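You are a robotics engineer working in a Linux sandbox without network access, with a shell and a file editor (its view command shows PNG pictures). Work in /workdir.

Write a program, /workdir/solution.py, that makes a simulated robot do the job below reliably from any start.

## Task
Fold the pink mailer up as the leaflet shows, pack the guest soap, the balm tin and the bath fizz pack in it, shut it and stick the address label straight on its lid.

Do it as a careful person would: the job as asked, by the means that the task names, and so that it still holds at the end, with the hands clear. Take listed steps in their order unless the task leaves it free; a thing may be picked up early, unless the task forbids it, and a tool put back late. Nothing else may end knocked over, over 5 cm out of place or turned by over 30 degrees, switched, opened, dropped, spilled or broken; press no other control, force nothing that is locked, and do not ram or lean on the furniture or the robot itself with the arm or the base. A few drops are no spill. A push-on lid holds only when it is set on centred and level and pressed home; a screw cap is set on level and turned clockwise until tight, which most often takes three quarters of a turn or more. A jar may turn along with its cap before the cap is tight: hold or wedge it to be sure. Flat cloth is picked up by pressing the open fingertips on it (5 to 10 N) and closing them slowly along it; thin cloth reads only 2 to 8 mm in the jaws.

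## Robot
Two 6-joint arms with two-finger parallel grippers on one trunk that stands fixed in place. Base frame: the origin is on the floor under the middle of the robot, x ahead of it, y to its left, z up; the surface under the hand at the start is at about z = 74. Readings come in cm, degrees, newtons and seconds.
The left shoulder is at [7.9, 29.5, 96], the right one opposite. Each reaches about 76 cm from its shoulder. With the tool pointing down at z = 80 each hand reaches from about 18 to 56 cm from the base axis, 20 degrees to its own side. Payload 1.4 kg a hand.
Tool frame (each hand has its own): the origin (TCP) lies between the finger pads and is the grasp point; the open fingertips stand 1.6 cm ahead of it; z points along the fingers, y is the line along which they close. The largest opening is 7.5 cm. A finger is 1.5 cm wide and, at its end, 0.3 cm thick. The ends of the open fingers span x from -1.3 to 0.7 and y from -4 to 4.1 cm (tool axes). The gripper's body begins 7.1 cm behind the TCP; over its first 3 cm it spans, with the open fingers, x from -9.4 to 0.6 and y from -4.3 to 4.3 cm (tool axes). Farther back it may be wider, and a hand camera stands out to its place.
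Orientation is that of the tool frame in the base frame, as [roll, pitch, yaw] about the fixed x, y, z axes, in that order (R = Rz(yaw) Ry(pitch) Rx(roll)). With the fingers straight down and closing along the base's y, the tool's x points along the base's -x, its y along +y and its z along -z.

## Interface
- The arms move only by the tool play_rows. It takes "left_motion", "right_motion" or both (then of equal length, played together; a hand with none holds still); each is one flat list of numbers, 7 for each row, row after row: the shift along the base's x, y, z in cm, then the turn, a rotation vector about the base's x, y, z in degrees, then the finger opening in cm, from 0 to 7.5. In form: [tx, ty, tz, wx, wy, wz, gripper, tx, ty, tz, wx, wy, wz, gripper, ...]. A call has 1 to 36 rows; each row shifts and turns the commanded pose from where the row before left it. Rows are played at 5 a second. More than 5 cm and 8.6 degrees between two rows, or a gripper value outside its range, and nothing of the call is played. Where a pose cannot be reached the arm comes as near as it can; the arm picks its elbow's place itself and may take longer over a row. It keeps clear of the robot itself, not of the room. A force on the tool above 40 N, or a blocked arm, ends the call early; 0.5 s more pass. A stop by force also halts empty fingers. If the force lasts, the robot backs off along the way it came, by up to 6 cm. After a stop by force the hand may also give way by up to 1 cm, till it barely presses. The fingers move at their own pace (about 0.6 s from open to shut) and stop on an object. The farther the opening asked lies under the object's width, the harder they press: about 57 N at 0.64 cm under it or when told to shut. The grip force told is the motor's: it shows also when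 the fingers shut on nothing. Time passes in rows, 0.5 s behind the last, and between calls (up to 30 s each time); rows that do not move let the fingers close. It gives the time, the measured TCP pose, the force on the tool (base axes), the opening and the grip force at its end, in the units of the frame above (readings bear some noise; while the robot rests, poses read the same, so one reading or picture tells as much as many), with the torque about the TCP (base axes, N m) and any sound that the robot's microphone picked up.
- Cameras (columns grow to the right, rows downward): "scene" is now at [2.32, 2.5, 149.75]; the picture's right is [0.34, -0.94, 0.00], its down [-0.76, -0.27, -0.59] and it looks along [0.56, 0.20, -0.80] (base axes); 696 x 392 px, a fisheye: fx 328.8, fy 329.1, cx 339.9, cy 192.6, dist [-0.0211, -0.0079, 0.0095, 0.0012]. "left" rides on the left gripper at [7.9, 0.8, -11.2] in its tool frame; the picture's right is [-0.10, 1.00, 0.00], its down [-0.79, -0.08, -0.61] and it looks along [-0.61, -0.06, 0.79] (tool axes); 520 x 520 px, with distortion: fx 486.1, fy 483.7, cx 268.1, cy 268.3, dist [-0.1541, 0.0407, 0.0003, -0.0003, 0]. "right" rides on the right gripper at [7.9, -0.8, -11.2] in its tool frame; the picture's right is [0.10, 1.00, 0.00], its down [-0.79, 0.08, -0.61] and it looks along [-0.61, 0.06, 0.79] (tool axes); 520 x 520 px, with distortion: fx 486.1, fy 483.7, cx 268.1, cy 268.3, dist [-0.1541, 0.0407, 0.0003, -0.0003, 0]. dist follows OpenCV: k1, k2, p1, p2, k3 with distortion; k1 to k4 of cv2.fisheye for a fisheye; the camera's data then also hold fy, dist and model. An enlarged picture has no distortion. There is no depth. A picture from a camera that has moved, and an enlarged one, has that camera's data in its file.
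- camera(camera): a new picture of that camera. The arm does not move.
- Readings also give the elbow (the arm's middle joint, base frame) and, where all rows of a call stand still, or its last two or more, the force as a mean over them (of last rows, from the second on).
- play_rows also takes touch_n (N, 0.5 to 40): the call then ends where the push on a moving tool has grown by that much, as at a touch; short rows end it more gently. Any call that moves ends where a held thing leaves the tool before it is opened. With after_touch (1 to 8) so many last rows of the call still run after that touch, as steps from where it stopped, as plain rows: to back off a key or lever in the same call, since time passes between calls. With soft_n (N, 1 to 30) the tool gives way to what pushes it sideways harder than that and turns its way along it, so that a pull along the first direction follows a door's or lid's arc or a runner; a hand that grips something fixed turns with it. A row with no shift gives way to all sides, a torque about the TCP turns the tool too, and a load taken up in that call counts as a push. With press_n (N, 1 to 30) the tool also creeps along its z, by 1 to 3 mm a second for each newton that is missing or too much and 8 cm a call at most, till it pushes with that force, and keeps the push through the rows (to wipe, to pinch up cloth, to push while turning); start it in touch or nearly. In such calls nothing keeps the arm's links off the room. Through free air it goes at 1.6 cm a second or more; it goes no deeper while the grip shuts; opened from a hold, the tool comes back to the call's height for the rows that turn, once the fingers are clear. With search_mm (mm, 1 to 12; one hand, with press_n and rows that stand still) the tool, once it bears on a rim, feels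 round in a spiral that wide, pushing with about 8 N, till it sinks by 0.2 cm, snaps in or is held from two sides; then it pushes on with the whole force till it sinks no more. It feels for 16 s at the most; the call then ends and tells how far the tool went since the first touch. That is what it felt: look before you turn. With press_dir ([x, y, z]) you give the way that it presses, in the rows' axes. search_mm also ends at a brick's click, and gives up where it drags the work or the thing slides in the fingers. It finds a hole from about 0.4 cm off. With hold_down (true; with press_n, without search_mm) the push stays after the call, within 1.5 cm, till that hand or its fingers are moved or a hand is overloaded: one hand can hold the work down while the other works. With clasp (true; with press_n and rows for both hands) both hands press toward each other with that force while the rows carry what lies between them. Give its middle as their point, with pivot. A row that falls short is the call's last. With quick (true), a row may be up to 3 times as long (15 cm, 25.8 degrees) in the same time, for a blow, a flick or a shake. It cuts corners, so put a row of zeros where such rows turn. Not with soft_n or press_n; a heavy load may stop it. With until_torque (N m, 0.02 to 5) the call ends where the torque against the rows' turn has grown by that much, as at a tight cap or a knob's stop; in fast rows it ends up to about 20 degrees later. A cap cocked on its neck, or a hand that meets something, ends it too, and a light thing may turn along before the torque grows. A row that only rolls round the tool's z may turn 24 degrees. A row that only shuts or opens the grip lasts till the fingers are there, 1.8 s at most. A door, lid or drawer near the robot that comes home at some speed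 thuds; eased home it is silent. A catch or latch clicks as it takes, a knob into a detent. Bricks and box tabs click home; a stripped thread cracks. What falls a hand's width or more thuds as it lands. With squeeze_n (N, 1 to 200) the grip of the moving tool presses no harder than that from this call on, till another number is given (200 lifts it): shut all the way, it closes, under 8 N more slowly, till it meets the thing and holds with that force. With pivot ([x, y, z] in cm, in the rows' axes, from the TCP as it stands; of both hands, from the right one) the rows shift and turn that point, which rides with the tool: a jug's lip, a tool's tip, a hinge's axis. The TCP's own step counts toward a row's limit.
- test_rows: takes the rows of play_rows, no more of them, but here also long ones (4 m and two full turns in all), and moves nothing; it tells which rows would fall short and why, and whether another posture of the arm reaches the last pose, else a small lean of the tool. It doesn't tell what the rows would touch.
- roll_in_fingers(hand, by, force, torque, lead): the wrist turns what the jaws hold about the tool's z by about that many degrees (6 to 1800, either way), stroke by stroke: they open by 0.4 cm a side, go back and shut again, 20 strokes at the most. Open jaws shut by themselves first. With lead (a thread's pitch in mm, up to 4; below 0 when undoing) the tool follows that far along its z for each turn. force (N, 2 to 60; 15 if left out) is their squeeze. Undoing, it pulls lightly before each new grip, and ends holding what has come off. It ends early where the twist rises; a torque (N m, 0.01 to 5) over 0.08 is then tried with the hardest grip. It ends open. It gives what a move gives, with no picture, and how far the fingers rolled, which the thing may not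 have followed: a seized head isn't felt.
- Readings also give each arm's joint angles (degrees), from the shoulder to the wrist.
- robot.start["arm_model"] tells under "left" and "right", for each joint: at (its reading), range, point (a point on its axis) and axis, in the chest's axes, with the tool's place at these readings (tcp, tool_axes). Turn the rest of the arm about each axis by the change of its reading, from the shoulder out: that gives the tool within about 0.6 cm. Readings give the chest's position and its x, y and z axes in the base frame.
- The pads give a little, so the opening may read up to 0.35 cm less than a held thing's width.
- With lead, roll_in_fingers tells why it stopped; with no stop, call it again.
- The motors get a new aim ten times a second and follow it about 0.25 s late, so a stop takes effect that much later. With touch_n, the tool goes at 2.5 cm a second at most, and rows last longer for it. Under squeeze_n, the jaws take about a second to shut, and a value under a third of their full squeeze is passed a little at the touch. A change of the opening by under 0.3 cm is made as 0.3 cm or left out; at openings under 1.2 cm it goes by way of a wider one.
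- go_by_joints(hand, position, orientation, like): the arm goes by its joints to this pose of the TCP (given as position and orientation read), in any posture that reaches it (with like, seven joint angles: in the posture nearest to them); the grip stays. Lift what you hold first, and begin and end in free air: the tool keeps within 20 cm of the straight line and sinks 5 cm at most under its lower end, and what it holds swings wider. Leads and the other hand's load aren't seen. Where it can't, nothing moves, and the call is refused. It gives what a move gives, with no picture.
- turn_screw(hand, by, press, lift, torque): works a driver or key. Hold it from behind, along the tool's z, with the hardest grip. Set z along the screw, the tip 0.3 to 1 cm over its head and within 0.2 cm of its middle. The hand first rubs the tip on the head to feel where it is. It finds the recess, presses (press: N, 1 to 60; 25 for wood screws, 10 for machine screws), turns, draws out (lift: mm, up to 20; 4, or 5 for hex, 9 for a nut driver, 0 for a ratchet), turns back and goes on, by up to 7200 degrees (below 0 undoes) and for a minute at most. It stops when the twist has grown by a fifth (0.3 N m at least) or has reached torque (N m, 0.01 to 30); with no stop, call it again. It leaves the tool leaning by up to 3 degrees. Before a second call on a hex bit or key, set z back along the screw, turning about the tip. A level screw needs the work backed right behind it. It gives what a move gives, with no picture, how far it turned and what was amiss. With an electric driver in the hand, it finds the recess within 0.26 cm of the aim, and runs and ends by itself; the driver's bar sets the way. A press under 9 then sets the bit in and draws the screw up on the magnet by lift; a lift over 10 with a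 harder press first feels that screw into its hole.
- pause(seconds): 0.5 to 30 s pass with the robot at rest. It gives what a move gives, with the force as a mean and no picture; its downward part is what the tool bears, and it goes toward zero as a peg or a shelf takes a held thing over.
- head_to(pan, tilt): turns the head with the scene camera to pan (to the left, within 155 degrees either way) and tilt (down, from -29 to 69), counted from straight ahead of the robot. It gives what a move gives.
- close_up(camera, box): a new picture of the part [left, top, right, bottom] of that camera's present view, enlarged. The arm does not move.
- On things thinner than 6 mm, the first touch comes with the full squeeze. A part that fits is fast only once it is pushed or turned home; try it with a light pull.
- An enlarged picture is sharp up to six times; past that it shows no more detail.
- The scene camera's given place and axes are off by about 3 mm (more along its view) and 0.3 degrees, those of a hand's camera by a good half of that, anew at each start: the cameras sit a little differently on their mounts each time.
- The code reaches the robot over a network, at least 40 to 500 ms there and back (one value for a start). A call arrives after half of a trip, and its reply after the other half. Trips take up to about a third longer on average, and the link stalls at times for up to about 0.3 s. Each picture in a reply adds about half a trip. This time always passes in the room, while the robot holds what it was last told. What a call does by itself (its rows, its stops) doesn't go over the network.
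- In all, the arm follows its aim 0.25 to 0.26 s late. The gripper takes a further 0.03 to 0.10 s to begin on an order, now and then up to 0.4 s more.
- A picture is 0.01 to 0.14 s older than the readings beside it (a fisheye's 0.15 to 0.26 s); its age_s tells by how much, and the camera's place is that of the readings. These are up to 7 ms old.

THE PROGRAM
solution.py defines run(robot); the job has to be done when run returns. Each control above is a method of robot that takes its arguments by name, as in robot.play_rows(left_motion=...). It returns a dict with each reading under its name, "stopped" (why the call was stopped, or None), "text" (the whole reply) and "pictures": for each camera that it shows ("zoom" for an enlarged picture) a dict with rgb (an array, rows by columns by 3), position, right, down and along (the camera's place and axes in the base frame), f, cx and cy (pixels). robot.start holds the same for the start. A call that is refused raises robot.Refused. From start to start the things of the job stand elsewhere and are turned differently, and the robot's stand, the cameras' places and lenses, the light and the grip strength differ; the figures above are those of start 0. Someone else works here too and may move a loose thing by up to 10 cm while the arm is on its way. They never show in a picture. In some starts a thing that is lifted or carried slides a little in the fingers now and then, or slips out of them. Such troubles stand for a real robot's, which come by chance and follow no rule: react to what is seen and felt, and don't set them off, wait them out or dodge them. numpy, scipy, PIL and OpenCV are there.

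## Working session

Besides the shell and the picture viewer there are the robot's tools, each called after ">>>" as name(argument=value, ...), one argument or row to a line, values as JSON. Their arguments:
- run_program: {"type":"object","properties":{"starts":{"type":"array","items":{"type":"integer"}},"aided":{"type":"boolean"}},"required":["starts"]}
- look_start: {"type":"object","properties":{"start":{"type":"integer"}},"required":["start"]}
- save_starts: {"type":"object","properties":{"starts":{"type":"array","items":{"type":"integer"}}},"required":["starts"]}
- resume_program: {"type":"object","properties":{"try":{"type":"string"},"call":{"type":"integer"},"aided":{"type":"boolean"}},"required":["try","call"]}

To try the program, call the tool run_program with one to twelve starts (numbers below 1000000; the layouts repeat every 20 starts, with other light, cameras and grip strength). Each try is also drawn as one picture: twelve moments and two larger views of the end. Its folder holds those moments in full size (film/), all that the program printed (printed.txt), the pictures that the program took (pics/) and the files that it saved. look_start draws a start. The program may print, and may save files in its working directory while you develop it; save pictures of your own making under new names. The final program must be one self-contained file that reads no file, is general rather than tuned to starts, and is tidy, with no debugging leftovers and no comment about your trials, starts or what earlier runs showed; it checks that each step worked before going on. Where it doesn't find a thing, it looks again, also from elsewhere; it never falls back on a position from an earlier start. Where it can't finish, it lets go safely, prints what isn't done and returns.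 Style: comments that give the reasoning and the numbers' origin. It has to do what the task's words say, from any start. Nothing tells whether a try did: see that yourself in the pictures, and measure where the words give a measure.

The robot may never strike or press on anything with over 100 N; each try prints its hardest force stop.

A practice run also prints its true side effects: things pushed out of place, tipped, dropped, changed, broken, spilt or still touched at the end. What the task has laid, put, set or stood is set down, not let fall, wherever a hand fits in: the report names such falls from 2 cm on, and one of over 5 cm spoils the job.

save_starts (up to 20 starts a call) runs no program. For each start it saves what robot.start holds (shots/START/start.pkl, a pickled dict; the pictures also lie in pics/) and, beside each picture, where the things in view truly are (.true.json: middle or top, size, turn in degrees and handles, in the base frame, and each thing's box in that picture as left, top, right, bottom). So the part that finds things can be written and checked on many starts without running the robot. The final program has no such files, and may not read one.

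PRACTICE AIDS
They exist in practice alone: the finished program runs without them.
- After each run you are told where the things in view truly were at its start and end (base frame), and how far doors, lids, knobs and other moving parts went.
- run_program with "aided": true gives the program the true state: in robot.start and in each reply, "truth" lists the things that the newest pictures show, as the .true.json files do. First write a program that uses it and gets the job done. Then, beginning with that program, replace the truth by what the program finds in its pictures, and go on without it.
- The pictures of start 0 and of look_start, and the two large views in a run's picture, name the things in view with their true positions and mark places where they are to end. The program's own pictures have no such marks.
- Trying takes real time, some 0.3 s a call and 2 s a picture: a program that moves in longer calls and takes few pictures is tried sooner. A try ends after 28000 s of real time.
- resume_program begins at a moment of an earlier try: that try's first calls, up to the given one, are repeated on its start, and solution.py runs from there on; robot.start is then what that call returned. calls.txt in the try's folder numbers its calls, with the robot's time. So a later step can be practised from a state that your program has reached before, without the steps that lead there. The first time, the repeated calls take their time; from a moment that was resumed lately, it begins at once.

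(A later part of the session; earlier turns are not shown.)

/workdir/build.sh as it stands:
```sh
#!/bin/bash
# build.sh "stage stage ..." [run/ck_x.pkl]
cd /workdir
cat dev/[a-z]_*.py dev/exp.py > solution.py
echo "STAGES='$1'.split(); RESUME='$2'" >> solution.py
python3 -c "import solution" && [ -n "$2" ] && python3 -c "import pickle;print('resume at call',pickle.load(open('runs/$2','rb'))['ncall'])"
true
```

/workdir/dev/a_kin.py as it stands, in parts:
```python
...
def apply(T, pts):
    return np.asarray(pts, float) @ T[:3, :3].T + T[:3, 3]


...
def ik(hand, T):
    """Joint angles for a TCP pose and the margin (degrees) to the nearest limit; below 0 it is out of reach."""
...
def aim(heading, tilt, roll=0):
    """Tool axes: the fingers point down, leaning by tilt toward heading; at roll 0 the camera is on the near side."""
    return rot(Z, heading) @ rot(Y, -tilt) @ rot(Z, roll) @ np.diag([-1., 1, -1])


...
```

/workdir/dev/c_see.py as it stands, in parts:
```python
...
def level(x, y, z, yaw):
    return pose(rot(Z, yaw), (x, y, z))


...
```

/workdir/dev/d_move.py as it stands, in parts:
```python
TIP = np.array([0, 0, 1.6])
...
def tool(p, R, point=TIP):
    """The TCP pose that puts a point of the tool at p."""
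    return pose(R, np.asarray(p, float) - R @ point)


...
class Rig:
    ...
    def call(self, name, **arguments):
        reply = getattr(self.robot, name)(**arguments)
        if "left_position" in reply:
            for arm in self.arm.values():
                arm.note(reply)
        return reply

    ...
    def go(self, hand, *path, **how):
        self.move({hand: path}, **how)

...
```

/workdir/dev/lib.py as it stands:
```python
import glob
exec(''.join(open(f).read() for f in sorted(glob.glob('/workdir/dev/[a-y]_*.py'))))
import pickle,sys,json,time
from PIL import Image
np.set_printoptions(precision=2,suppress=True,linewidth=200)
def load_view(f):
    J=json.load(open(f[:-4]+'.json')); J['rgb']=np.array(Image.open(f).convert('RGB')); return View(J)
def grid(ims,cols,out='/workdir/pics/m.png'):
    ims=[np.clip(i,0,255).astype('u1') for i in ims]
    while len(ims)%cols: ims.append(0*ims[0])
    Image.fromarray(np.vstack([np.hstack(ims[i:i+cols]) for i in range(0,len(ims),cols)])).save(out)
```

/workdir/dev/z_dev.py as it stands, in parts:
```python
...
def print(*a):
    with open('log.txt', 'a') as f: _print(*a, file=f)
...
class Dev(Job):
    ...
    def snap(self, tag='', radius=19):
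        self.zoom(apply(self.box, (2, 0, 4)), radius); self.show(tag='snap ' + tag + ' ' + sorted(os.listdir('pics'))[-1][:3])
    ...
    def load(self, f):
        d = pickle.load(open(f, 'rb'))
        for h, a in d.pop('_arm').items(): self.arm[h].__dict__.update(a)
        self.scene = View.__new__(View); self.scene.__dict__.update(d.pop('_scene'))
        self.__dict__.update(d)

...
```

```bash
cd /workdir && cat dev/d_move.py dev/e_job.py dev/z_dev.py dev/exp.py
```

```text
TIP = np.array([0, 0, 1.6])
OPEN = 7.5
STIFFNESS = np.radians([80, 80, 80, 10, 10, 10])


class Push:
    def __init__(self, force=(0, 0, 0)):
        self.force = np.array(force, float)


class Failed(Exception):
    pass


def tool(p, R, point=TIP):
    """The TCP pose that puts a point of the tool at p."""
    return pose(R, np.asarray(p, float) - R @ point)


def sag(q):
    upper, fore, hand = np.radians([90 - q[1], q[1] + q[2] - 90 - FORE_BEND, q[1] + q[2] + q[3] - 90])
    wrist = 1.5 * np.cos(hand)
    elbow = wrist + 4.8 * np.cos(fore)
    return np.array([0, elbow + 8.2 * np.cos(upper), elbow, wrist, 0, 0])


class Arm:
    def __init__(self, hand, reply):
        self.hand = hand
        self.sent = read_pose(hand, reply)
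        self.q = ik(hand, self.sent)[0]
        self.grip = OPEN
        self.offset, self.give, self.mount = np.zeros(6), np.zeros(6), np.eye(4)
        self.way = np.zeros(6)
        self.friction = np.array([0.35, 1.5, 1.0, 1.0, 0.9, 0.65])
        self.bias = np.array([0, -0.3, 0.1, -0.2, 0, 0])
        self.lash = np.full(6, 0.15)
        self.push = np.zeros(3)
        self.note(reply)

    def note(self, reply):
        self.read = read_pose(self.hand, reply)
        self.q_read = ik(self.hand, self.read)[0]
        self.width, self.force = reply[self.hand + "_width"], np.array(reply[self.hand + "_wrist_force"])

    def error(self, q):
        return self.offset + self.give * sag(q) - self.lash * self.way

    @property
    def goal(self):
        return fk(self.hand, self.q)

    @property
    def now(self):
        return fk(self.hand, self.q_read + self.error(self.q_read))

    def command(self, q):
        self.way = 0.5 * self.way if self.push.any() else np.clip(self.way + (q - self.q) / 0.15, -1, 1)
        spring = jacobian(self.hand, q, TIP)[:3].T @ self.push / STIFFNESS
        self.q = q
        aimed = np.clip(q - self.error(q) + self.bias + self.friction * self.way + spring, LOW + 0.3, HIGH - 0.3)
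        return fk(self.hand, aimed)


class Rig:
    def __init__(self, robot):
        self.robot = robot
        self.arm = {hand: Arm(hand, robot.start) for hand in HANDS}
        self.table = 74.0
        self.scene_mount = np.eye(4)
        self.heard = []

    def call(self, name, **arguments):
        reply = getattr(self.robot, name)(**arguments)
        if "left_position" in reply:
            for arm in self.arm.values():
                arm.note(reply)
        return reply

    def sampled(self, hand, path, speed, swing):
        """Joint angles and openings, one for each row, along a path of poses and openings."""
        arm = self.arm[hand]
        q, grip, push, out = arm.q, arm.grip, arm.push, []
        for goal in path:
            if isinstance(goal, Push):
                out += [(q, grip, push + t * (goal.force - push)) for t in (0.25, 0.5, 0.75, 1)]
                push = goal.force
                continue
            if np.isscalar(goal):
                out += [(q, goal, push)] * (1 + int(abs(goal - grip) / 2))
                grip = goal
                continue
            start, (end, margin) = fk(hand, q), ik(hand, goal)
            if margin < 0:
                raise Failed(f"the {hand} hand cannot reach {goal[:3, 3].round(1)} {end.round()}")
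            a, b = start @ pose(p=TIP), goal @ pose(p=TIP)
            n = int(np.ceil(max(np.linalg.norm(b[:3, 3] - a[:3, 3]) / speed * 5, abs(end - q).max() / min(7, speed * 1.2), 1) - 1e-6))
            for t in np.arange(1, n + 1) / n:
                step = q + t * (end - q)
                T = blend(a, b, t)
                if swing:
                    T[:3, :3] = fk(hand, step)[:3, :3]
                straight, margin = ik(hand, T @ pose(p=-TIP))
                out.append((straight if margin > 0 and abs(straight - step).max() < 45 else step, grip, push))
            q = end
        return out

    def move(self, paths, speed=6.0, swing=False, rest=1):
        """Play paths ({hand: poses and openings}) together; speed is that of the fingertips in cm/s."""
        steps = {hand: self.sampled(hand, path, speed, swing) for hand, path in paths.items()}
        rows = {hand: [] for hand in steps}
        for k in range(max(map(len, steps.values())) + rest):
            aims = {}
            for hand, step in steps.items():
                arm = self.arm[hand]
                q, arm.grip, arm.push = step[min(k, len(step) - 1)]
                aims[hand] = arm.sent, arm.command(q)
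            delta = {h: np.r_[b[:3, 3] - a[:3, 3], rotvec(b[:3, :3] @ a[:3, :3].T)] for h, (a, b) in aims.items()}
            parts = 1 + int(max(max(np.linalg.norm(d[:3]) / 4.9, np.linalg.norm(d[3:]) / 8.5) for d in delta.values()))
            for hand, d in delta.items():
                self.arm[hand].sent = aims[hand][1]
                rows[hand] += [[*(d / parts), self.arm[hand].grip]] * parts
        count = len(next(iter(rows.values())))
        for chunk in np.array_split(np.arange(count), -(-count // 36)):
            reply = self.call("play_rows", **{hand + "_motion": [float(v) for k in chunk for v in rows[hand][k]] for hand in rows})
            if reply["stopped"] or "out of reach" in reply["text"]:
                raise Failed("a move was stopped: " + str(reply["stopped"]))

    def go(self, hand, *path, **how):
        self.move({hand: path}, **how)

    def zoom(self, middle, radius):
        """An enlarged scene picture of a ball of that radius."""
        spokes = np.array([self.scene.T[:3, k] * s for k in (0, 1) for s in (1, -1)])
        px = self.scene.project(np.asarray(middle) + radius * spokes)
        size = np.array(self.scene.rgb.shape[1::-1])
        box = np.r_[np.clip(px.min(0), 0, size - 20), np.clip(px.max(0), 20, size)]
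        view = View(self.call("close_up", camera="scene", box=[int(b) for b in box])["pictures"]["zoom"])
        view.T = view.T @ self.scene_mount
        return view

    def overview(self, pan=0, tilt=58):
        self.call("head_to", pan=pan, tilt=tilt)
        self.call("pause", seconds=0.5)
        self.scene = View(self.call("camera", camera="scene")["pictures"]["scene"])
        self.scene.T = self.scene.T @ self.scene_mount
        return self.scene

    def hand_view(self, hand):
        arm = self.arm[hand]
        view = View(self.call("camera", camera=hand)["pictures"][hand])
        view.on_tool = inv(arm.read) @ view.T
        view.T = arm.now @ view.on_tool @ arm.mount
        return view

    def park(self, *hands):
        self.move({hand: [pose(aim(SIDE[hand] * 40, 0), (25, SIDE[hand] * 46, 98))] for hand in hands}, speed=20, swing=True)

    def calibrate(self):
        self.park(*HANDS)
        for pan, tilt in ((0, 58), (15, 50), (-15, 50), (0, 66)):
            blank = search_blank(self.overview(pan, tilt), self.table)
            if blank is not None:
                break
        else:
            raise Failed("the mailer was not found")
        view = self.zoom(apply(blank, (6, 0, 0)), 24)
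        above = Sighting(view, inv(view.T) @ blank, (25, 12, 6, 4, 3))
        sights = []
        for hand, arm in self.arm.items():
            s, lags = SIDE[hand], []
            middle = apply(blank, (3, 0, 0))
            bearing = np.degrees(np.arctan2(middle[1] - 30 * s, middle[0] - 6))
            for turn, tilt, roll, distance in ((0, 20, 85, 32), (-50, 35, 100, 26), (-30, 12, 20, 31), (0, 5, -10, 26), (40, 30, -110, 31), (-40, 30, -50, 27)):
                R = aim(bearing + s * turn, tilt, s * roll)
                T = tool(middle, R, np.array([7.9, 0, -11.2]) + distance * np.array([-0.61, 0, 0.79]))
                T[2, 3] = max(T[2, 3], self.table + 11)
                T[0, 3] = max(T[0, 3], 33)
                while ik(hand, T)[1] < 6 and ik(hand, T)[0][2] < 70:
                    T[:3, 3] -= rot(Z, bearing) @ X
                if ik(hand, T)[1] < 3:
                    continue
                self.go(hand, T, speed=20, swing=True, rest=3)
                view = self.hand_view(hand)
                sight = Sighting(view, inv(view.T) @ blank, (60, 40, 25, 15, 8, 5, 4))
                lags.append((arm.way, ik(hand, arm.sent)[0] - arm.q_read))
                print(hand, sight.good, len(sight.points), arm.q.round())  #dev
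                if sight.good:
                    sights.append((hand, arm.q_read, arm.way, view.on_tool, sight))
                    blank = self.adjust(blank, above, sights)
            way, lag = np.array(lags).transpose(1, 2, 0)
            for j in range(6):
                A = np.r_[np.c_[np.ones(way.shape[1]), way[j]], np.eye(2)]
                arm.bias[j], arm.friction[j] = np.linalg.lstsq(A, np.r_[lag[j], arm.bias[j], arm.friction[j]], rcond=None)[0]
            self.park(hand)
        self.box = blank

    def adjust(self, blank, above, sights):
        def weights(sight, floor):
            return np.linalg.cholesky(np.linalg.inv(4 * np.linalg.inv(sight.information) + np.diag(np.square(floor)))).T

        def apart(A, B):
            D = inv(A) @ B
            return np.r_[D[:3, 3], rotvec(D[:3, :3])]

        own = {"left": slice(10, 28), "right": slice(28, 46)}
        per_arm = [1, 1, 1.5, 2, 2, 4] + [0.15, 0.15, 0.2, 0.2, 0.2, 0.2] + [1e-3, 0.04, 0.08, 0.4, 1e-3, 1e-3]
        spread = np.array([3, 3, 0.15, 5] + [0.3, 0.3, 0.5, 0.3, 0.3, 0.3] + 2 * per_arm)
        W = [weights(s[-1], [0.1] * 3 + [0.2] * 3) for s in sights]
        W_above = weights(above, [0.01] * 6)

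        def placed(x):
            return level(blank[0, 3] + x[0], blank[1, 3] + x[1], 74 + x[2], yaw_of(blank) + x[3])

        def misfit(x):
            B = placed(x)
            out = [x / spread, W_above @ apart(above.blank, inv(above.view.T @ nudge(x[4:10])) @ B)]
            for (hand, q, way, on_tool, sight), w in zip(sights, W):
                y = x[own[hand]]
                camera = fk(hand, q + y[:6] + y[12:] * sag(q) - self.arm[hand].lash * way) @ on_tool @ nudge(y[6:12])
                out.append(w @ apart(sight.blank, inv(camera) @ B))
            return np.concatenate(out)

        fit = least_squares(misfit, np.zeros(46), x_scale=spread, loss="soft_l1", f_scale=2, ftol=1e-4)
        x = fit.x
        for hand, arm in self.arm.items():
            y = x[own[hand]]
            arm.offset, arm.mount, arm.give = y[:6], nudge(y[6:12]), y[12:]
        self.table, self.scene_mount = 74 + x[2], nudge(x[4:10])
        self.dev_fit = x, fit.fun[46:].std()  #dev
        return placed(x)


class Job(Rig):
    pass


import pickle, os, time, json
np.set_printoptions(precision=2, suppress=True, linewidth=220)
_print = print
def print(*a):
    with open('log.txt', 'a') as f: _print(*a, file=f)
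SHORT = {'front wall': 'F', 'back wall': 'B', 'lid': 'Lid', 'left outer wall': 'Lo', 'left wall top': 'Lt', 'left inner wall': 'Li', 'right outer wall': 'Ro', 'right wall top': 'Rt', 'right inner wall': 'Ri',
         'left front ear': 'LFe', 'left back ear': 'LBe', 'right front ear': 'RFe', 'right back ear': 'RBe', 'left lid wing': 'Lw', 'right lid wing': 'Rw'}
KNOWN = ('time', 'left_', 'right_', 'chest', 'head', 'right joints', 'left joints', 'taken')
class Dev(Job):
    ncall = 0; truth = {}; verbose = False; t = 0
    def call(self, name, **kw):
        r = Job.call(self, name, **kw)
        self.ncall += 1; self.t = r.get('time', self.t)
        if r.get('truth'): self.truth = {t['name']: t for t in r['truth']}
        extra = [l for l in r['text'].split('\n') if not l.startswith(KNOWN) and 'of its own' not in l]
        if extra: print('   !!', self.ncall, extra)
        if name in ('close_up', 'camera'):
            with open('truths.jsonl', 'a') as f: f.write(json.dumps([self.ncall, sorted(os.listdir('pics'))[-1], r.get('truth')]) + '\n')
        if self.verbose and name == 'play_rows': self.show([h for h in HANDS if h + '_motion' in kw])
        return r
    def show(self, hands=(), tag=''):
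        s = f'{self.ncall} {tag}'
        for h in hands:
            a = self.arm[h]; Bi = inv(self.box)
            p = apply(Bi @ a.now, TIP)
            s += f' {h[0]}{p.round(1)} e{(p - apply(Bi @ a.goal, TIP)).round(1)}'
        m = self.truth.get('pink mailer')
        if m: s += f" box{apply(inv(self.box), m['centre']).round(1)} {m['yaw'] + 90 - yaw_of(self.box):.0f}/{m['tilt']}"
        s += ' ' + ' '.join(f"{SHORT.get(n[12:], n[12:])}={t['now']:.0f}" for n, t in sorted(self.truth.items()) if abs(t.get('now', 0)) > .7)
        print(' '.join(s.split()))
    def snap(self, tag='', radius=19):
        self.zoom(apply(self.box, (2, 0, 4)), radius); self.show(tag='snap ' + tag + ' ' + sorted(os.listdir('pics'))[-1][:3])
    def save(self, tag):
        pickle.dump({k: v for k, v in self.__dict__.items() if k not in ('robot', 'arm', 'scene')} | {'_arm': {h: a.__dict__ for h, a in self.arm.items()}, '_scene': self.scene.__dict__}, open(f'ck_{tag}.pkl', 'wb'))
        print(f'== {tag} done: call {self.ncall} t {self.t}')
    def load(self, f):
        d = pickle.load(open(f, 'rb'))
        for h, a in d.pop('_arm').items(): self.arm[h].__dict__.update(a)
        self.scene = View.__new__(View); self.scene.__dict__.update(d.pop('_scene'))
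        self.__dict__.update(d)

def run(robot):
    j = Dev(robot)
    if RESUME: j.load('/workdir/runs/' + RESUME)
    try:
        for st in STAGES:
            name, *args = st.split(':')
            globals()[name](j, *args) if name.startswith('x_') else getattr(j, name)(*args)
            j.save(st.replace(':', '_'))
    except Exception:
        import traceback; print(traceback.format_exc()[-700:])
        j.snap('fail')
def flap(j,hand,hinge,out,length,R,angles,r=3.8):
    B=j.box; hinge=np.array(hinge,float); out=np.array(out,float); o=B[:3,:3]@out
    T=lambda d,z:B@tool(hinge+d*out+z*Z,R)
    j.verbose=False
    j.go(hand,0,T(length+1.1,7),speed=20,swing=True)
    j.go(hand,T(length+1.1,1))
    j.verbose=True
    j.go(hand,T(length+1.1,-.3),speed=3)
    j.go(hand,Push(-5*o),T(length,0),speed=3)
    j.go(hand,T(length,.7),speed=1)
    j.go(hand,T(length,1.4),speed=1)
    j.go(hand,T(length,2.8),speed=1.5)
    A=lambda a:T(r*np.cos(np.radians(a))+.3*np.sin(np.radians(a)),.13+r*np.sin(np.radians(a))-.3*np.cos(np.radians(a)))
    j.go(hand,T(length-1.5,3.6),Push(),A(40),speed=3)
    for a in angles:
        j.go(hand,*[A(x) for x in np.linspace(25,a,6)],speed=5)
        j.go(hand,*[A(x) for x in np.linspace(a,25,6)],T(6,2),speed=5)
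    j.call('pause',seconds=10)
    j.go(hand,T(9,3),T(9,9),speed=10)
    j.snap()
def x_ear(j):
    flap(j,'right',(-7.7,-8.48,0),-Y,5.3,aim(90,0,-90),(70,90,110,130,150))
def x_front(j):
    flap(j,'right',(-5.65,-5,0),-X,5.4,rot(X,25)@aim(0,0,90),(70,90,110,130))
def x_side(j):
    flap(j,'right',(0,-8.83,0),-Y,11.2,aim(90,0,-90),())
```

View /workdir/start0/pics/000_scene.png

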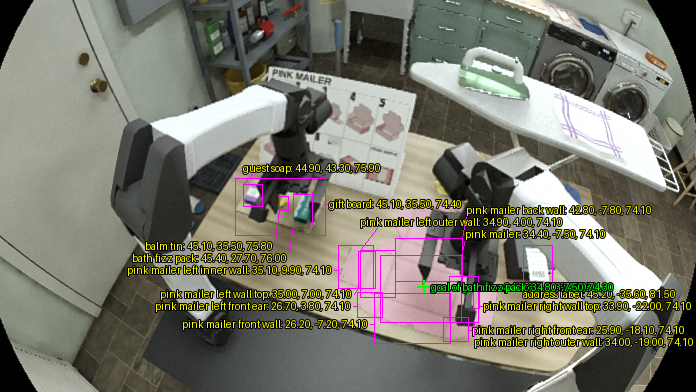

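```bash
cd /workdir && ls pics | head -60; ls runs/012_start5 runs/010_start5; cat runs/006_start17/log.txt 2>/dev/null | cut -c1-200 | tail -40; python3 -c "
import json
t=json.load(open('shots/5/pics/000_scene.true.json'))
for x in t: print(x)
" | cut -c1-330
```

```text
m.png
m2.png
ortho.png
starts0.png
starts12.png
starts18.png
starts6.png
runs/010_start5:
calls.txt
ck_x_ear.pkl
ck_x_front.pkl
ck_x_hold.pkl
film
film.png
log.txt
pics
printed.txt
solution.py
truths.jsonl

runs/012_start5:
calls.txt
ck_x_front.pkl
film
film.png
log.txt
pics
printed.txt
solution.py
truths.jsonl
== x_hold done: call 34 t 83.8
25 -90 0 [ 0.    0.68 -1.45]
37 r[ -0.3 -21.1 -0. ] e[-0.3 -0.1 0.4] box[0.8 0.2 0.1] -1/0
38 r[ -0.3 -20. -0. ] e[-0.3 -1.5 0.1] box[0.8 0.2 0.1] -1/0
40 r[ -0.2 -20. -0. ] e[-0.2 -1.7 -0.6] box[0.8 0.2 0.1] -1/0
41 r[ -0.2 -19.9 0.9] e[-0.2 -1.9 -0.7] box[0.8 0.2 0.1] -1/0 Ri=2 Ro=2 Rt=2
43 r[ 0.1 -22. 5.1] e[ 0.1 -0. 0.1] box[0.8 0.2 0.1] -1/0 Ri=1 Rt=1
55 -90 3 [ 0.    0.36 -2.27]
46 r[ 0.1 -20. 1.3] e[0.1 0. 0.4] box[0.8 0.1 0.1] -1/0 Ri=1 Rt=1
47 r[ -0.3 -17.9 1.3] e[-0.3 -0.4 0.1] box[0.8 0.1 0.1] -1/0 Ri=2 Ro=4 Rt=2
49 r[ -0.3 -17.8 1.8] e[-0.3 -0.5 -0.1] box[0.8 0.1 0.1] -1/0 Ri=2 Ro=5 Rt=3
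50 r[ -0.2 -17.5 2.8] e[-0.2 -0.5 -0.1] box[0.8 0.1 0.1] -1/0 Ri=6 Ro=7 Rt=7
52 r[ 0.1 -21.1 6.4] e[ 0.1 -0. 0.1] box[0.8 0.1 0.1] -1/0 Ri=1
35 -90 3 [ 0.   -0.43 -2.26]
55 r[ -0.4 -19.8 0.9] e[-0.4 -0.1 0.4] box[0.8 0.1 0.1] -1/0 Ri=1
56 r[ -0.1 -18.5 0.9] e[-0.1 -1.4 0. ] box[0.8 0.1 0.1] -1/0
58 r[ -0.1 -18.5 0.9] e[-0.1 -1.6 -0.7] box[0.8 0.1 0.1] -1/0
59 r[ -0.2 -18.5 1.7] e[-0.2 -1.8 -0.8] box[0.8 0.1 0.1] -1/0 Ri=2 Ro=3 Rt=2
61 r[ 0.1 -20.5 6. ] e[0.1 0.1 0.1] box[0.8 0.1 0.1] -1/0 Ri=1 Rt=1
0 0 0 [ 0.   0.6 -1.6]
64 r[ -0.3 -21.8 0. ] e[-0.3 -0.2 0.4] box[0.8 0.1 0.1] -1/0 Ri=1 Rt=1
65 r[ -0.2 -20.8 0. ] e[-0.2 -1.7 0.1] box[0.8 0.1 0.1] -1/0 Ri=1 Rt=1
67 r[ -0.2 -20.6 0.7] e[-0.2 -1.7 0.1] box[0.8 0.1 0.1] -1/0 Ri=1 Ro=2 Rt=1
68 r[ 0.4 -19.3 1.9] e[ 0.4 -0.7 0.3] box[0.8 0.1 0.1] -1/0 Ri=1 Rt=1
70 r[ 0.4 -23. 5.3] e[ 0.4 -0.4 0.3] box[0.8 0.1 0.1] -1/0 Ri=1 Rt=1
0 -90 0 [ 0.   0.  -1.6]
73 r[ -0.1 -21.7 -0. ] e[-0.1 -0.7 0.4] box[0.8 0.1 0.1] -1/0 Ri=1 Rt=1
74 r[ -0.1 -20.2 -0. ] e[-0.1 -1.7 0.1] box[0.8 0.1 0.1] -1/0 Ri=1 Rt=1
76 r[ -0.2 -20.2 0.5] e[-0.2 -1.9 -0.1] box[0.8 0.1 0.1] -1/0 Ri=2 Ro=2 Rt=2
77 r[ -0.1 -20. 1.5] e[-0.1 -2. -0.1] box[0.8 0.1 0.1] -1/0 Ri=5 Ro=5 Rt=5
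79 r[ 0.3 -22.7 5.2] e[ 0.3 -0.7 0.2] box[0.8 0.1 0.1] -1/0
== x_side done: call 79 t 150.4
time_s
things
```

```bash
cd /workdir && python3 -c "
import json
t=json.load(open('shots/5/pics/000_scene.true.json'))
for x in t['things']: print({k:v for k,v in x.items() if k!='box'})
" | cut -c1-360; ls runs/012_start5/pics runs/012_start5/film; cat runs/012_start5/calls.txt | tail -5 | cut -c1-200
```

```text
{'name': 'pink mailer', 'centre': [40.2, -1.0, 74.1], 'size': [17.6, 11.3, 0.3], 'yaw': -87.0, 'tilt': 0, 'foot_top_z': [74.0, 74.3]}
{'name': 'guest soap', 'centre': [48.1, 23.7, 75.9], 'size': [6.2, 4.0, 2.2], 'yaw': -64.0, 'tilt': 0, 'foot_top_z': [74.8, 77.0]}
{'name': 'pink mailer inside', 'top': [40.6, -1.0, 74.3], 'size': [13.2, 8.6], 'yaw': -87.0}
{'name': 'balm tin', 'centre': [55.1, 27.2, 75.8], 'size': [4.7, 4.7, 2.1], 'yaw': -64.0, 'tilt': 0, 'foot_top_z': [74.8, 76.9]}
{'name': 'bath fizz pack', 'centre': [62.1, 30.6, 76.0], 'size': [7.8, 3.8, 2.4], 'yaw': -64.0, 'tilt': 0, 'foot_top_z': [74.8, 77.2]}
{'name': 'pink mailer right front ear', 'centre': [32.6, -12.3, 74.1], 'handles': [[33.0, -14.3, 74.1]], 'moves': 'turns', 'axis': [-1.0, -0.04, 0.0], 'pivot': [32.2, -9.9, 74.1], 'now': -0.0, 'shut_open': [90.0, 0.0]}
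{'name': 'pink mailer front wall', 'centre': [32.0, -1.4, 74.1], 'moves': 'turns', 'axis': [-0.04, 1.0, 0.0], 'pivot': [34.6, -1.3, 74.1], 'now': 0.0, 'shut_open': [90.0, 0.0]}
{'name': 'pink mailer right outer wall', 'centre': [40.7, -12.5, 74.1], 'moves': 'turns', 'axis': [-1.0, -0.04, 0.0], 'pivot': [40.6, -9.8, 74.1], 'now': -0.0, 'shut_open': [90.0, 0.0]}
{'name': 'pink mailer right wall top', 'centre': [40.9, -15.5, 74.1], 'moves': 'turns', 'axis': [-1.0, -0.04, 0.0], 'pivot': [40.9, -15.1, 74.1], 'now': 0.0, 'shut_open': [90.0, 0.0]}
{'name': 'pink mailer right inner wall', 'centre': [41.0, -18.4, 74.1], 'handles': [[41.1, -20.2, 74.1]], 'moves': 'turns', 'axis': [-1.0, -0.04, 0.0], 'pivot': [40.9, -15.8, 74.1], 'now': 0.0, 'shut_open': [90.0, 0.0]}
{'name': 'pink mailer left front ear', 'centre': [31.6, 9.6, 74.1], 'handles': [[31.9, 11.6, 74.1]], 'moves': 'turns', 'axis': [1.0, 0.04, 0.0], 'pivot': [31.5, 7.1, 74.1], 'now': -0.0, 'shut_open': [90.0, 0.0]}
{'name': 'pink mailer right back ear', 'centre': [48.9, -11.6, 74.1], 'handles': [[48.6, -13.6, 74.1]], 'moves': 'turns', 'axis': [-1.0, -0.04, 0.0], 'pivot': [49.0, -9.1, 74.1], 'now': 0.0, 'shut_open': [90.0, 0.0]}
{'name': 'pink mailer left outer wall', 'centre': [39.7, 10.5, 74.1], 'moves': 'turns', 'axis': [1.0, 0.04, 0.0], 'pivot': [39.8, 7.8, 74.1], 'now': -0.0, 'shut_open': [90.0, 0.0]}
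{'name': 'pink mailer back wall', 'centre': [48.5, -0.7, 74.1], 'moves': 'turns', 'axis': [0.04, -1.0, 0.0], 'pivot': [45.9, -0.8, 74.1], 'now': -0.0, 'shut_open': [90.0, 0.0]}
{'name': 'pink mailer left wall top', 'centre': [39.6, 13.5, 74.1], 'moves': 'turns', 'axis': [1.0, 0.04, 0.0], 'pivot': [39.6, 13.1, 74.1], 'now': 0.0, 'shut_open': [90.0, 0.0]}
{'name': 'pink mailer left inner wall', 'centre': [39.5, 16.4, 74.1], 'handles': [[39.4, 18.2, 74.1]], 'moves': 'turns', 'axis': [1.0, 0.04, 0.0], 'pivot': [39.6, 13.8, 74.1], 'now': 0.0, 'shut_open': [90.0, 0.0]}
runs/012_start5/film:
00_115s.png
01_125s.png
02_125s.png
03_132s.png
04_139s.png
05_139s.png
06_147s.png
07_147s.png
08_158s.png
09_176s.png
10_176s.png
11_179s.png

runs/012_start5/pics:
089_zoom.json
089_zoom.png
59 161.4 s play_rows
60 165.4 s play_rows
61 176.2 s pause
62 178.4 s play_rows
63 178.8 s close_up
```

View /workdir/runs/012_start5/film.png

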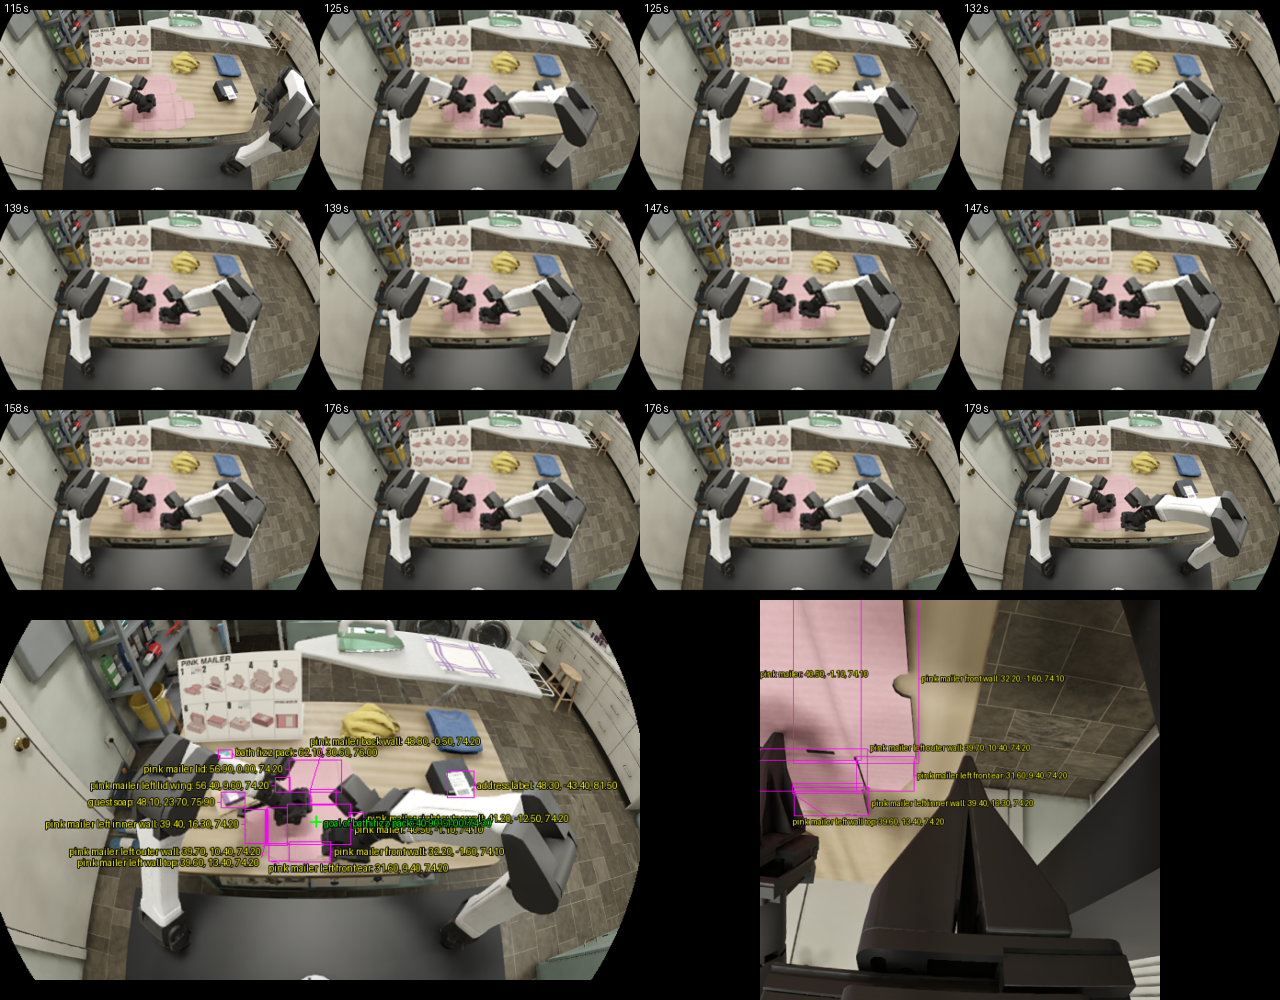

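```bash
cd /workdir && cat > dev/exp.py <<'EOF'
def fork(j,hand,hinge,out,length,roll,angles,r=3.0,w=5.0,tilt=58,hold=0):
    B=j.box; hinge=np.array(hinge,float); out=np.array(out,float)
    head=np.degrees(np.arctan2(-out[1],-out[0]))
    R=aim(head,tilt,roll); sy=-np.sign(R[2,1]); P=lambda w:np.array([0,sy*(w/2+.3),1.6])
    T=lambda d,z:B@tool(hinge+d*out+z*Z,R,P(w))
    j.verbose=False
    j.go(hand,w,T(length+1.1,7),speed=20,swing=True)
    j.go(hand,T(length+1.2,1))
    j.verbose=True
    j.go(hand,T(length+1.2,-.3),speed=3)
    j.go(hand,T(length-1.5,-.1),speed=3)
    j.go(hand,T(length-2,1.5),speed=2)
    j.snap()
    def A(a,r=r):
        return B@tool(hinge+.13*Z+r*(np.cos(np.radians(a))*out+np.sin(np.radians(a))*Z),aim(head,90-a,roll))
    j.go(hand,T(r*.85,r*.4),speed=3)
    j.go(hand,3,A(40),0.6,speed=3)
    for a in angles:
        j.go(hand,.6,*[A(x) for x in np.linspace(40,a,6)[1:]],speed=5,rest=3)
        if hold: j.call('pause',seconds=hold)
        j.go(hand,4,*[A(x) for x in np.linspace(a,a-25,3)],speed=5,rest=3)
    j.call('pause',seconds=10)
    j.go(hand,A(a-25,length+2),speed=10)
    j.go(hand,A(a-25,length+5),speed=10)
    j.snap()
def x_ear(j):
    fork(j,'right',(7.7,-8.48,0),-Y,5.3,-90,(70,90,105))
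def x_side(j):
    fork(j,'right',(0,-8.83,0),-Y,11.2,-90,(70,90,105),r=4)
EOF
./build.sh "x_ear x_side" 010_start5/ck_x_hold.pkl
```

```text
resume at call 44
```

>>> resume_program(
  try="010_start5",
  call=44,
  aided=true,
)

```text
start 5: the program ran to its end; ended at 151 s after 13 calls; force stops 0; side effects: gift box is still touched; picture: runs/013_start5/film.png
truly, at the start (base frame, cm): pink mailer middle [40.2, -1.0, 74.1], turned -87.0 degrees; guest soap middle [48.1, 23.7, 75.9], turned -64.0 degrees; pink mailer inside top [40.6, -1.0, 74.3], turned -87.0 degrees; balm tin middle [55.1, 27.2, 75.8], turned -64.0 degrees; bath fizz pack middle [62.1, 30.6, 76.0], turned -64.0 degrees; pink mailer right front ear middle [32.6, -12.3, 74.1], turned to -0.0 degrees (shut 90.0, open 0.0); pink mailer front wall middle [32.0, -1.4, 74.1], turned to 0.0 degrees (shut 90.0, open 0.0); pink mailer right outer wall middle [40.7, -12.5, 74.1], turned to -0.0 degrees (shut 90.0, open 0.0); pink mailer right wall top middle [40.9, -15.5, 74.1], turned to 0.0 degrees (shut 90.0, open 0.0); pink mailer right inner wall middle [41.0, -18.4, 74.1], turned to 0.0 degrees (shut 90.0, open 0.0); pink mailer left front ear middle [31.6, 9.6, 74.1], turned to -0.0 degrees (shut 90.0, open 0.0); pink mailer right back ear middle [48.9, -11.6, 74.1], turned to 0.0 degrees (shut 90.0, open 0.0); pink mailer left outer wall middle [39.7, 10.5, 74.1], turned to -0.0 degrees (shut 90.0, open 0.0); pink mailer back wall middle [48.5, -0.7, 74.1], turned to -0.0 degrees (shut 90.0, open 0.0); pink mailer left wall top middle [39.6, 13.5, 74.1], turned to 0.0 degrees (shut 90.0, open 0.0); pink mailer left inner wall middle [39.5, 16.4, 74.1], turned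 to 0.0 degrees (shut 90.0, open 0.0)
truly, at the end (base frame, cm): pink mailer middle [40.7, -0.7, 74.1], turned -84.0 degrees; guest soap middle [48.1, 23.7, 75.9], turned -64.0 degrees; pink mailer inside top [41.1, -0.6, 74.3], turned -84.0 degrees; pink mailer right back ear middle [50.0, -10.7, 74.2], turned to 0.7 degrees (shut 90.0, open 0.0); pink mailer left outer wall middle [39.4, 10.8, 74.2], turned to 0.0 degrees (shut 90.0, open 0.0); pink mailer right outer wall middle [41.9, -12.1, 74.2], turned to 0.0 degrees (shut 90.0, open 0.0); pink mailer right wall top middle [42.3, -15.1, 74.2], turned to 0.0 degrees (shut 90.0, open 0.0); pink mailer left wall top middle [39.1, 13.7, 74.2], turned to -0.0 degrees (shut 90.0, open 0.0); pink mailer left front ear middle [31.4, 9.3, 74.2], turned to 0.0 degrees (shut 90.0, open 0.0); pink mailer right inner wall middle [42.6, -18.0, 74.2], turned to -0.0 degrees (shut 90.0, open 0.0); pink mailer left back ear middle [47.6, 11.1, 74.2], turned to 0.0 degrees (shut 90.0, open 0.0); pink mailer front wall middle [32.5, -1.6, 74.2], turned to 0.0 degrees (shut 90.0, open 0.0); pink mailer back wall middle [49.0, 0.2, 74.2], turned to 0.0 degrees (shut 90.0, open 0.0); pink mailer right lid wing middle [58.2, -8.4, 74.2], turned to 0.0 degrees (shut 90.0, open 0.0); pink mailer left inner wall middle [38.8, 16.6, 74.2], turned to -0.0 degrees (shut 90.0, open 0.0); pink mailer right front ear middle [33.8, -12.5, 74.2], turned to 0.0 degrees (shut 90.0, open 0.0)
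truly, parts that move: pink mailer right front ear turns from 90 (shut) to 0 (open) degrees: -0 at the start, -0 to -0 on the way, 0 at the end; pink mailer front wall turns from 90 (shut) to 0 (open) degrees: 0 at the start, 0 to 0 on the way, 0 at the end; pink mailer right outer wall turns from 90 (shut) to 0 (open) degrees: -0 at the start, -0 to -0 on the way, 0 at the end; pink mailer right wall top turns from 90 (shut) to 0 (open) degrees: 0 at the start, 0 to 0 on the way, 0 at the end; pink mailer right inner wall turns from 90 (shut) to 0 (open) degrees: 0 at the start, 0 to 0 on the way, -0 at the end; pink mailer left front ear turns from 90 (shut) to 0 (open) degrees: -0 at the start, -0 to -0 on the way, 0 at the end; pink mailer right back ear turns from 90 (shut) to 0 (open) degrees: 0 at the start, 0 to 9.6 on the way, 0.7 at the end; pink mailer left outer wall turns from 90 (shut) to 0 (open) degrees: -0 at the start, -0 to -0 on the way, 0 at the end
```

```bash
cd /workdir && ./L 4 2 600
```

```text
runs/013_start5
47 r[ 7.8 -13.4 2.3] e[0.1 0.1 0.2] box[-0.4 0.2 0.1] 0/0
48 r[ 8.1 -12. 2.3] e[ 0.4 -1.2 -0. ] box[-0.2 0.4 0.1] 1/0
49 r[ 7.9 -11.7 3.2] e[ 0.2 -1.5 -0.6] box[-0.2 0.4 0.1] 1/0 RBe=10
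50 snap 071 box[-0.2 0.4 0.1] 1/0 RBe=10
51 r[ 8.2 -11.5 3. ] e[ 0.5 -1.9 -0.6] box[-0.1 0.5 0.1] 2/0 RBe=6
52 r[ 7.9 -10.7 2. ] e[ 0.2 0. -0.1] box[0. 0.6 0.1] 3/0
53 r[ 7.6 -9.6 2.9] e[-0.1 -0.1 -0.1] box[0. 0.6 0.1] 3/0
54 r[ 7.7 -10.6 2.2] e[-0. -0. -0.] box[0. 0.6 0.1] 3/0
55 r[ 7.7 -8.5 3.3] e[ 0. -0. 0.2] box[0. 0.6 0.1] 3/0
56 r[ 7.5 -9.9 2.3] e[-0.2 -0.1 -0.5] box[0. 0.6 0.1] 3/0
ution.py", line 590, in fork
    j.go(hand,.6,*[A(x) for x in np.linspace(40,a,6)[1:]],speed=5,rest=3)
    ~~~~^^^^^^^^^^^^^^^^^^^^^^^^^^^^^^^^^^^^^^^^^^^^^^^^^^^^^^^^^^^^^^^^^
  File "solution.py", line 412, in go
    self.move({hand: path}, **how)
    ~~~~~~~~~^^^^^^^^^^^^^^^^^^^^^
  File "solution.py", line 392, in move
    steps = {hand: self.sampled(hand, path, speed, swing) for hand, path in paths.items()}
                   ~~~~~~~~~~~~^^^^^^^^^^^^^^^^^^^^^^^^^^
  File "solution.py", line 377, in sampled
    raise Failed(f"the {hand} hand cannot reach {goal[:3, 3].round(1)} {end.round()}")
<run_path>.Failed: the right hand cannot reach [48.7 -8.2 78.6] [ 29.  84.  14.  90. -13.  27.]

57 snap fail 081 box[0. 0.6 0.1] 3/0
```

View /workdir/pics/m.png

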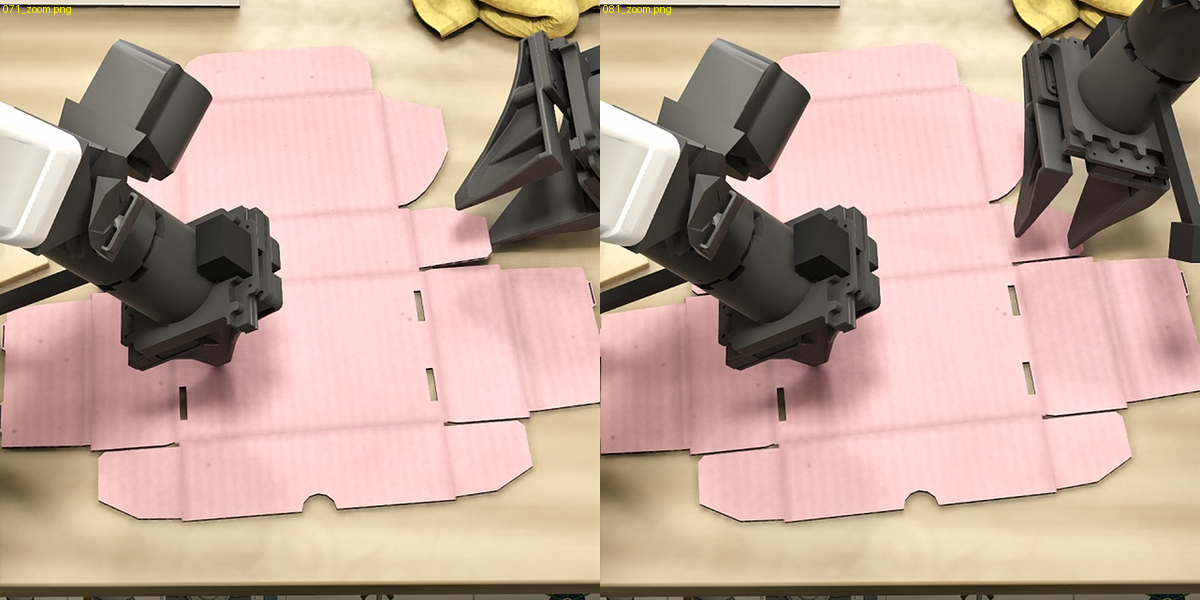

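```bash
cd /workdir && cat > dev/exp.py <<'EOF'
def arc(j,hand,hinge,out,length,roll,w=7.5,tilt=7,over=1.3,top=60):
    B=j.box; hinge=np.array(hinge,float); out=np.array(out,float)
    head=np.degrees(np.arctan2(-out[1],-out[0]))
    R=aim(head,tilt,roll); sy=np.sign(R[:,1]@out); P=np.array([0,sy*(w/2),1.6]) if w else np.array([0,-sy*.3,1.6])
    j.point=P
    T=lambda d,z:B@tool(hinge+d*out+z*Z,R,P)
    A=lambda a,r:T(r*np.cos(np.radians(a)),r*np.sin(np.radians(a)))
    j.verbose=False
    j.go(hand,w,T(length+1.1,7),speed=20,swing=True)
    j.go(hand,T(length+1.0,1))
    j.verbose=True
    j.go(hand,T(length+1.0,-.3),speed=3)
    j.go(hand,T(length-over,-.1),speed=3)
    for a in range(15,top+1,15):
        j.go(hand,A(a,length-over),speed=2)
    j.snap()
    j.go(hand,A(a,length+2),speed=5)
    j.call('pause',seconds=5)
    j.go(hand,T(length,10),speed=10)
    j.snap()
def x_ear(j):
    arc(j,'right',(7.7,-8.48,0),-Y,5.3,-90)
def x_ear2(j):
    arc(j,'right',(-7.7,-8.48,0),-Y,5.3,-90,w=0,tilt=0)
def x_front(j):
    arc(j,'right',(-5.65,-4,0),-X,5.4,90)
EOF
python3 - <<'EOF'
import re
s=open('/workdir/dev/z_dev.py').read()
s=s.replace("p = apply(Bi @ a.now, TIP)","P = getattr(self, 'point', TIP); p = apply(Bi @ a.now, P)").replace("apply(Bi @ a.goal, TIP)","apply(Bi @ a.goal, P)")
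s=s.replace("""            globals()[name](j, *args) if name.startswith('x_') else getattr(j, name)(*args)
""","""            globals()[name](j, *args) if name.startswith('x_') else getattr(j, name)(*args)
""")
open('/workdir/dev/z_dev.py','w').write(s)
EOF
cat > dev/t6.py <<'EOF'
from lib import *
B=level(40.2,-1,74,3)
for name,h,o,L,roll in (('be',(7.7,-8.48,0),-Y,5.3,-90),('be',(7.7,-8.48,0),-Y,5.3,90),('fe',(-7.7,-8.48,0),-Y,5.3,-90),('f',(-5.65,-4,0),-X,5.4,90),('f',(-5.65,-4,0),-X,5.4,-90)):
    head=np.degrees(np.arctan2(-o[1],-o[0]))
    for d,z in ((6,0),(2,3.5),(5,10)):
        print(name,roll,ik('right',B@tool(np.array(h)+(d-3.75)*o+z*Z,aim(head,7,roll))))
EOF
cd dev && python3 t6.py; cd ..; ./build.sh "x_ear x_ear2 x_front" 010_start5/ck_x_hold.pkl
```

```text
be -90 (array([19.58, 63.89, 58.68, 55.43,  6.71, 16.69]), np.float64(17.06615083598937))
be -90 (array([23.88, 65.  , 48.28, 64.22,  6.54, 21.02]), np.float64(9.11388032461133))
be -90 (array([20.67, 59.03, 44.94, 73.89,  6.67, 17.8 ]), np.float64(6.993074063669802))
be 90 (array([  23.04,   45.63,   94.54,   37.42,    6.57, -159.82]), np.float64(-41.8168627722585))
be 90 (array([  28.06,   44.22,   87.78,   45.02,    6.34, -154.78]), np.float64(-36.77929156957714))
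be 90 (array([  24.33,   36.05,   85.86,   55.53,    6.52, -158.52]), np.float64(-40.522985012876546))
fe -90 (array([ 26.71,  35.5 , 113.82,  27.86,   6.41,  23.87]), np.float64(60.14452075364856))
fe -90 (array([ 32.37,  33.28, 107.22,  36.05,   6.1 ,  29.55]), np.float64(51.948051742144585))
fe -90 (array([ 28.18,  23.55, 105.35,  48.11,   6.33,  25.35]), np.float64(39.89270052921742))
f 90 (array([ 50.18,  38.63, 107.98,  28.62,  -5.13, -43.03]), np.float64(59.38401277492545))
f 90 (array([ 46.02,  38.75,  97.7 ,  38.42,  -4.77, -47.2 ]), np.float64(49.58407736814475))
f 90 (array([ 49.08,  28.06,  98.64,  48.43,  -5.04, -44.13]), np.float64(39.56509904792607))
f -90 (array([ 39.3 ,  29.5 , 124.97,  19.89,  -4.14, 126.1 ]), np.float64(-8.099505328831157))
f -90 (array([ 35.42,  29.1 , 114.37,  30.62,  -3.75, 122.23]), np.float64(-4.230998521585988))
f -90 (array([ 38.26,  16.53, 115.26,  42.49,  -4.03, 125.06]), np.float64(-7.058619395098518))
resume at call 44
```

>>> resume_program(
  try="010_start5",
  call=44,
  aided=true,
)

```text
start 5: the program ran to its end; ended at 185 s after 31 calls; force stops 1, the hardest at 41 N; side effects: gift box is still touched; picture: runs/014_start5/film.png
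truly, at the start (base frame, cm): pink mailer middle [40.2, -1.0, 74.1], turned -87.0 degrees; guest soap middle [48.1, 23.7, 75.9], turned -64.0 degrees; pink mailer inside top [40.6, -1.0, 74.3], turned -87.0 degrees; balm tin middle [55.1, 27.2, 75.8], turned -64.0 degrees; bath fizz pack middle [62.1, 30.6, 76.0], turned -64.0 degrees; pink mailer right front ear middle [32.6, -12.3, 74.1], turned to -0.0 degrees (shut 90.0, open 0.0); pink mailer front wall middle [32.0, -1.4, 74.1], turned to 0.0 degrees (shut 90.0, open 0.0); pink mailer right outer wall middle [40.7, -12.5, 74.1], turned to -0.0 degrees (shut 90.0, open 0.0); pink mailer right wall top middle [40.9, -15.5, 74.1], turned to 0.0 degrees (shut 90.0, open 0.0); pink mailer right inner wall middle [41.0, -18.4, 74.1], turned to 0.0 degrees (shut 90.0, open 0.0); pink mailer left front ear middle [31.6, 9.6, 74.1], turned to -0.0 degrees (shut 90.0, open 0.0); pink mailer right back ear middle [48.9, -11.6, 74.1], turned to 0.0 degrees (shut 90.0, open 0.0); pink mailer left outer wall middle [39.7, 10.5, 74.1], turned to -0.0 degrees (shut 90.0, open 0.0); pink mailer back wall middle [48.5, -0.7, 74.1], turned to -0.0 degrees (shut 90.0, open 0.0); pink mailer left wall top middle [39.6, 13.5, 74.1], turned to 0.0 degrees (shut 90.0, open 0.0); pink mailer left inner wall middle [39.5, 16.4, 74.1], turned to 0.0 degrees (shut 90.0, open 0.0)
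truly, at the end (base frame, cm): pink mailer middle [40.6, -0.7, 74.1], turned -87.0 degrees; guest soap middle [48.1, 23.7, 75.9], turned -64.0 degrees; pink mailer inside top [41.0, -0.7, 74.3], turned -87.0 degrees; pink mailer left outer wall middle [40.0, 10.8, 74.2], turned to 0.0 degrees (shut 90.0, open 0.0); pink mailer left wall top middle [39.9, 13.8, 74.2], turned to -0.0 degrees (shut 90.0, open 0.0); pink mailer front wall middle [32.3, -1.1, 74.2], turned to 0.1 degrees (shut 90.0, open 0.0); pink mailer left front ear middle [31.9, 9.9, 74.2], turned to 0.0 degrees (shut 90.0, open 0.0); pink mailer left back ear middle [48.2, 10.6, 74.2], turned to 0.0 degrees (shut 90.0, open 0.0); pink mailer right front ear middle [32.9, -12.0, 74.2], turned to 1.2 degrees (shut 90.0, open 0.0); pink mailer back wall middle [48.9, -0.3, 74.2], turned to 0.0 degrees (shut 90.0, open 0.0); pink mailer left inner wall middle [39.8, 16.7, 74.2], turned to -0.0 degrees (shut 90.0, open 0.0); pink mailer right outer wall middle [41.1, -12.2, 74.2], turned to 0.1 degrees (shut 90.0, open 0.0); pink mailer right wall top middle [41.3, -15.2, 74.2], turned to -0.0 degrees (shut 90.0, open 0.0); pink mailer right inner wall middle [41.4, -18.1, 74.2], turned to -0.0 degrees (shut 90.0, open 0.0); pink mailer left lid wing middle [56.7, 9.7, 74.2], turned to 0.0 degrees (shut 90.0, open 0.0); pink mailer lid middle [57.0, 0.1, 74.2], turned to -0.0 degrees (shut 90.0, open 0.0)
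truly, parts that move: pink mailer right front ear turns from 90 (shut) to 0 (open) degrees: -0 at the start, -0 to 1.3 on the way, 1.2 at the end; pink mailer front wall turns from 90 (shut) to 0 (open) degrees: 0 at the start, 0 to 0.1 on the way, 0.1 at the end; pink mailer right outer wall turns from 90 (shut) to 0 (open) degrees: -0 at the start, -0 to 0.1 on the way, 0.1 at the end; pink mailer right wall top turns from 90 (shut) to 0 (open) degrees: 0 at the start, 0 to 0 on the way, -0 at the end; pink mailer right inner wall turns from 90 (shut) to 0 (open) degrees: 0 at the start, 0 to 0 on the way, -0 at the end; pink mailer left front ear turns from 90 (shut) to 0 (open) degrees: -0 at the start, -0 to -0 on the way, 0 at the end; pink mailer right back ear turns from 90 (shut) to 0 (open) degrees: 0 at the start, 0 to 22 on the way, 12.8 at the end; pink mailer left outer wall turns from 90 (shut) to 0 (open) degrees: -0 at the start, -0 to -0 on the way, 0 at the end
```

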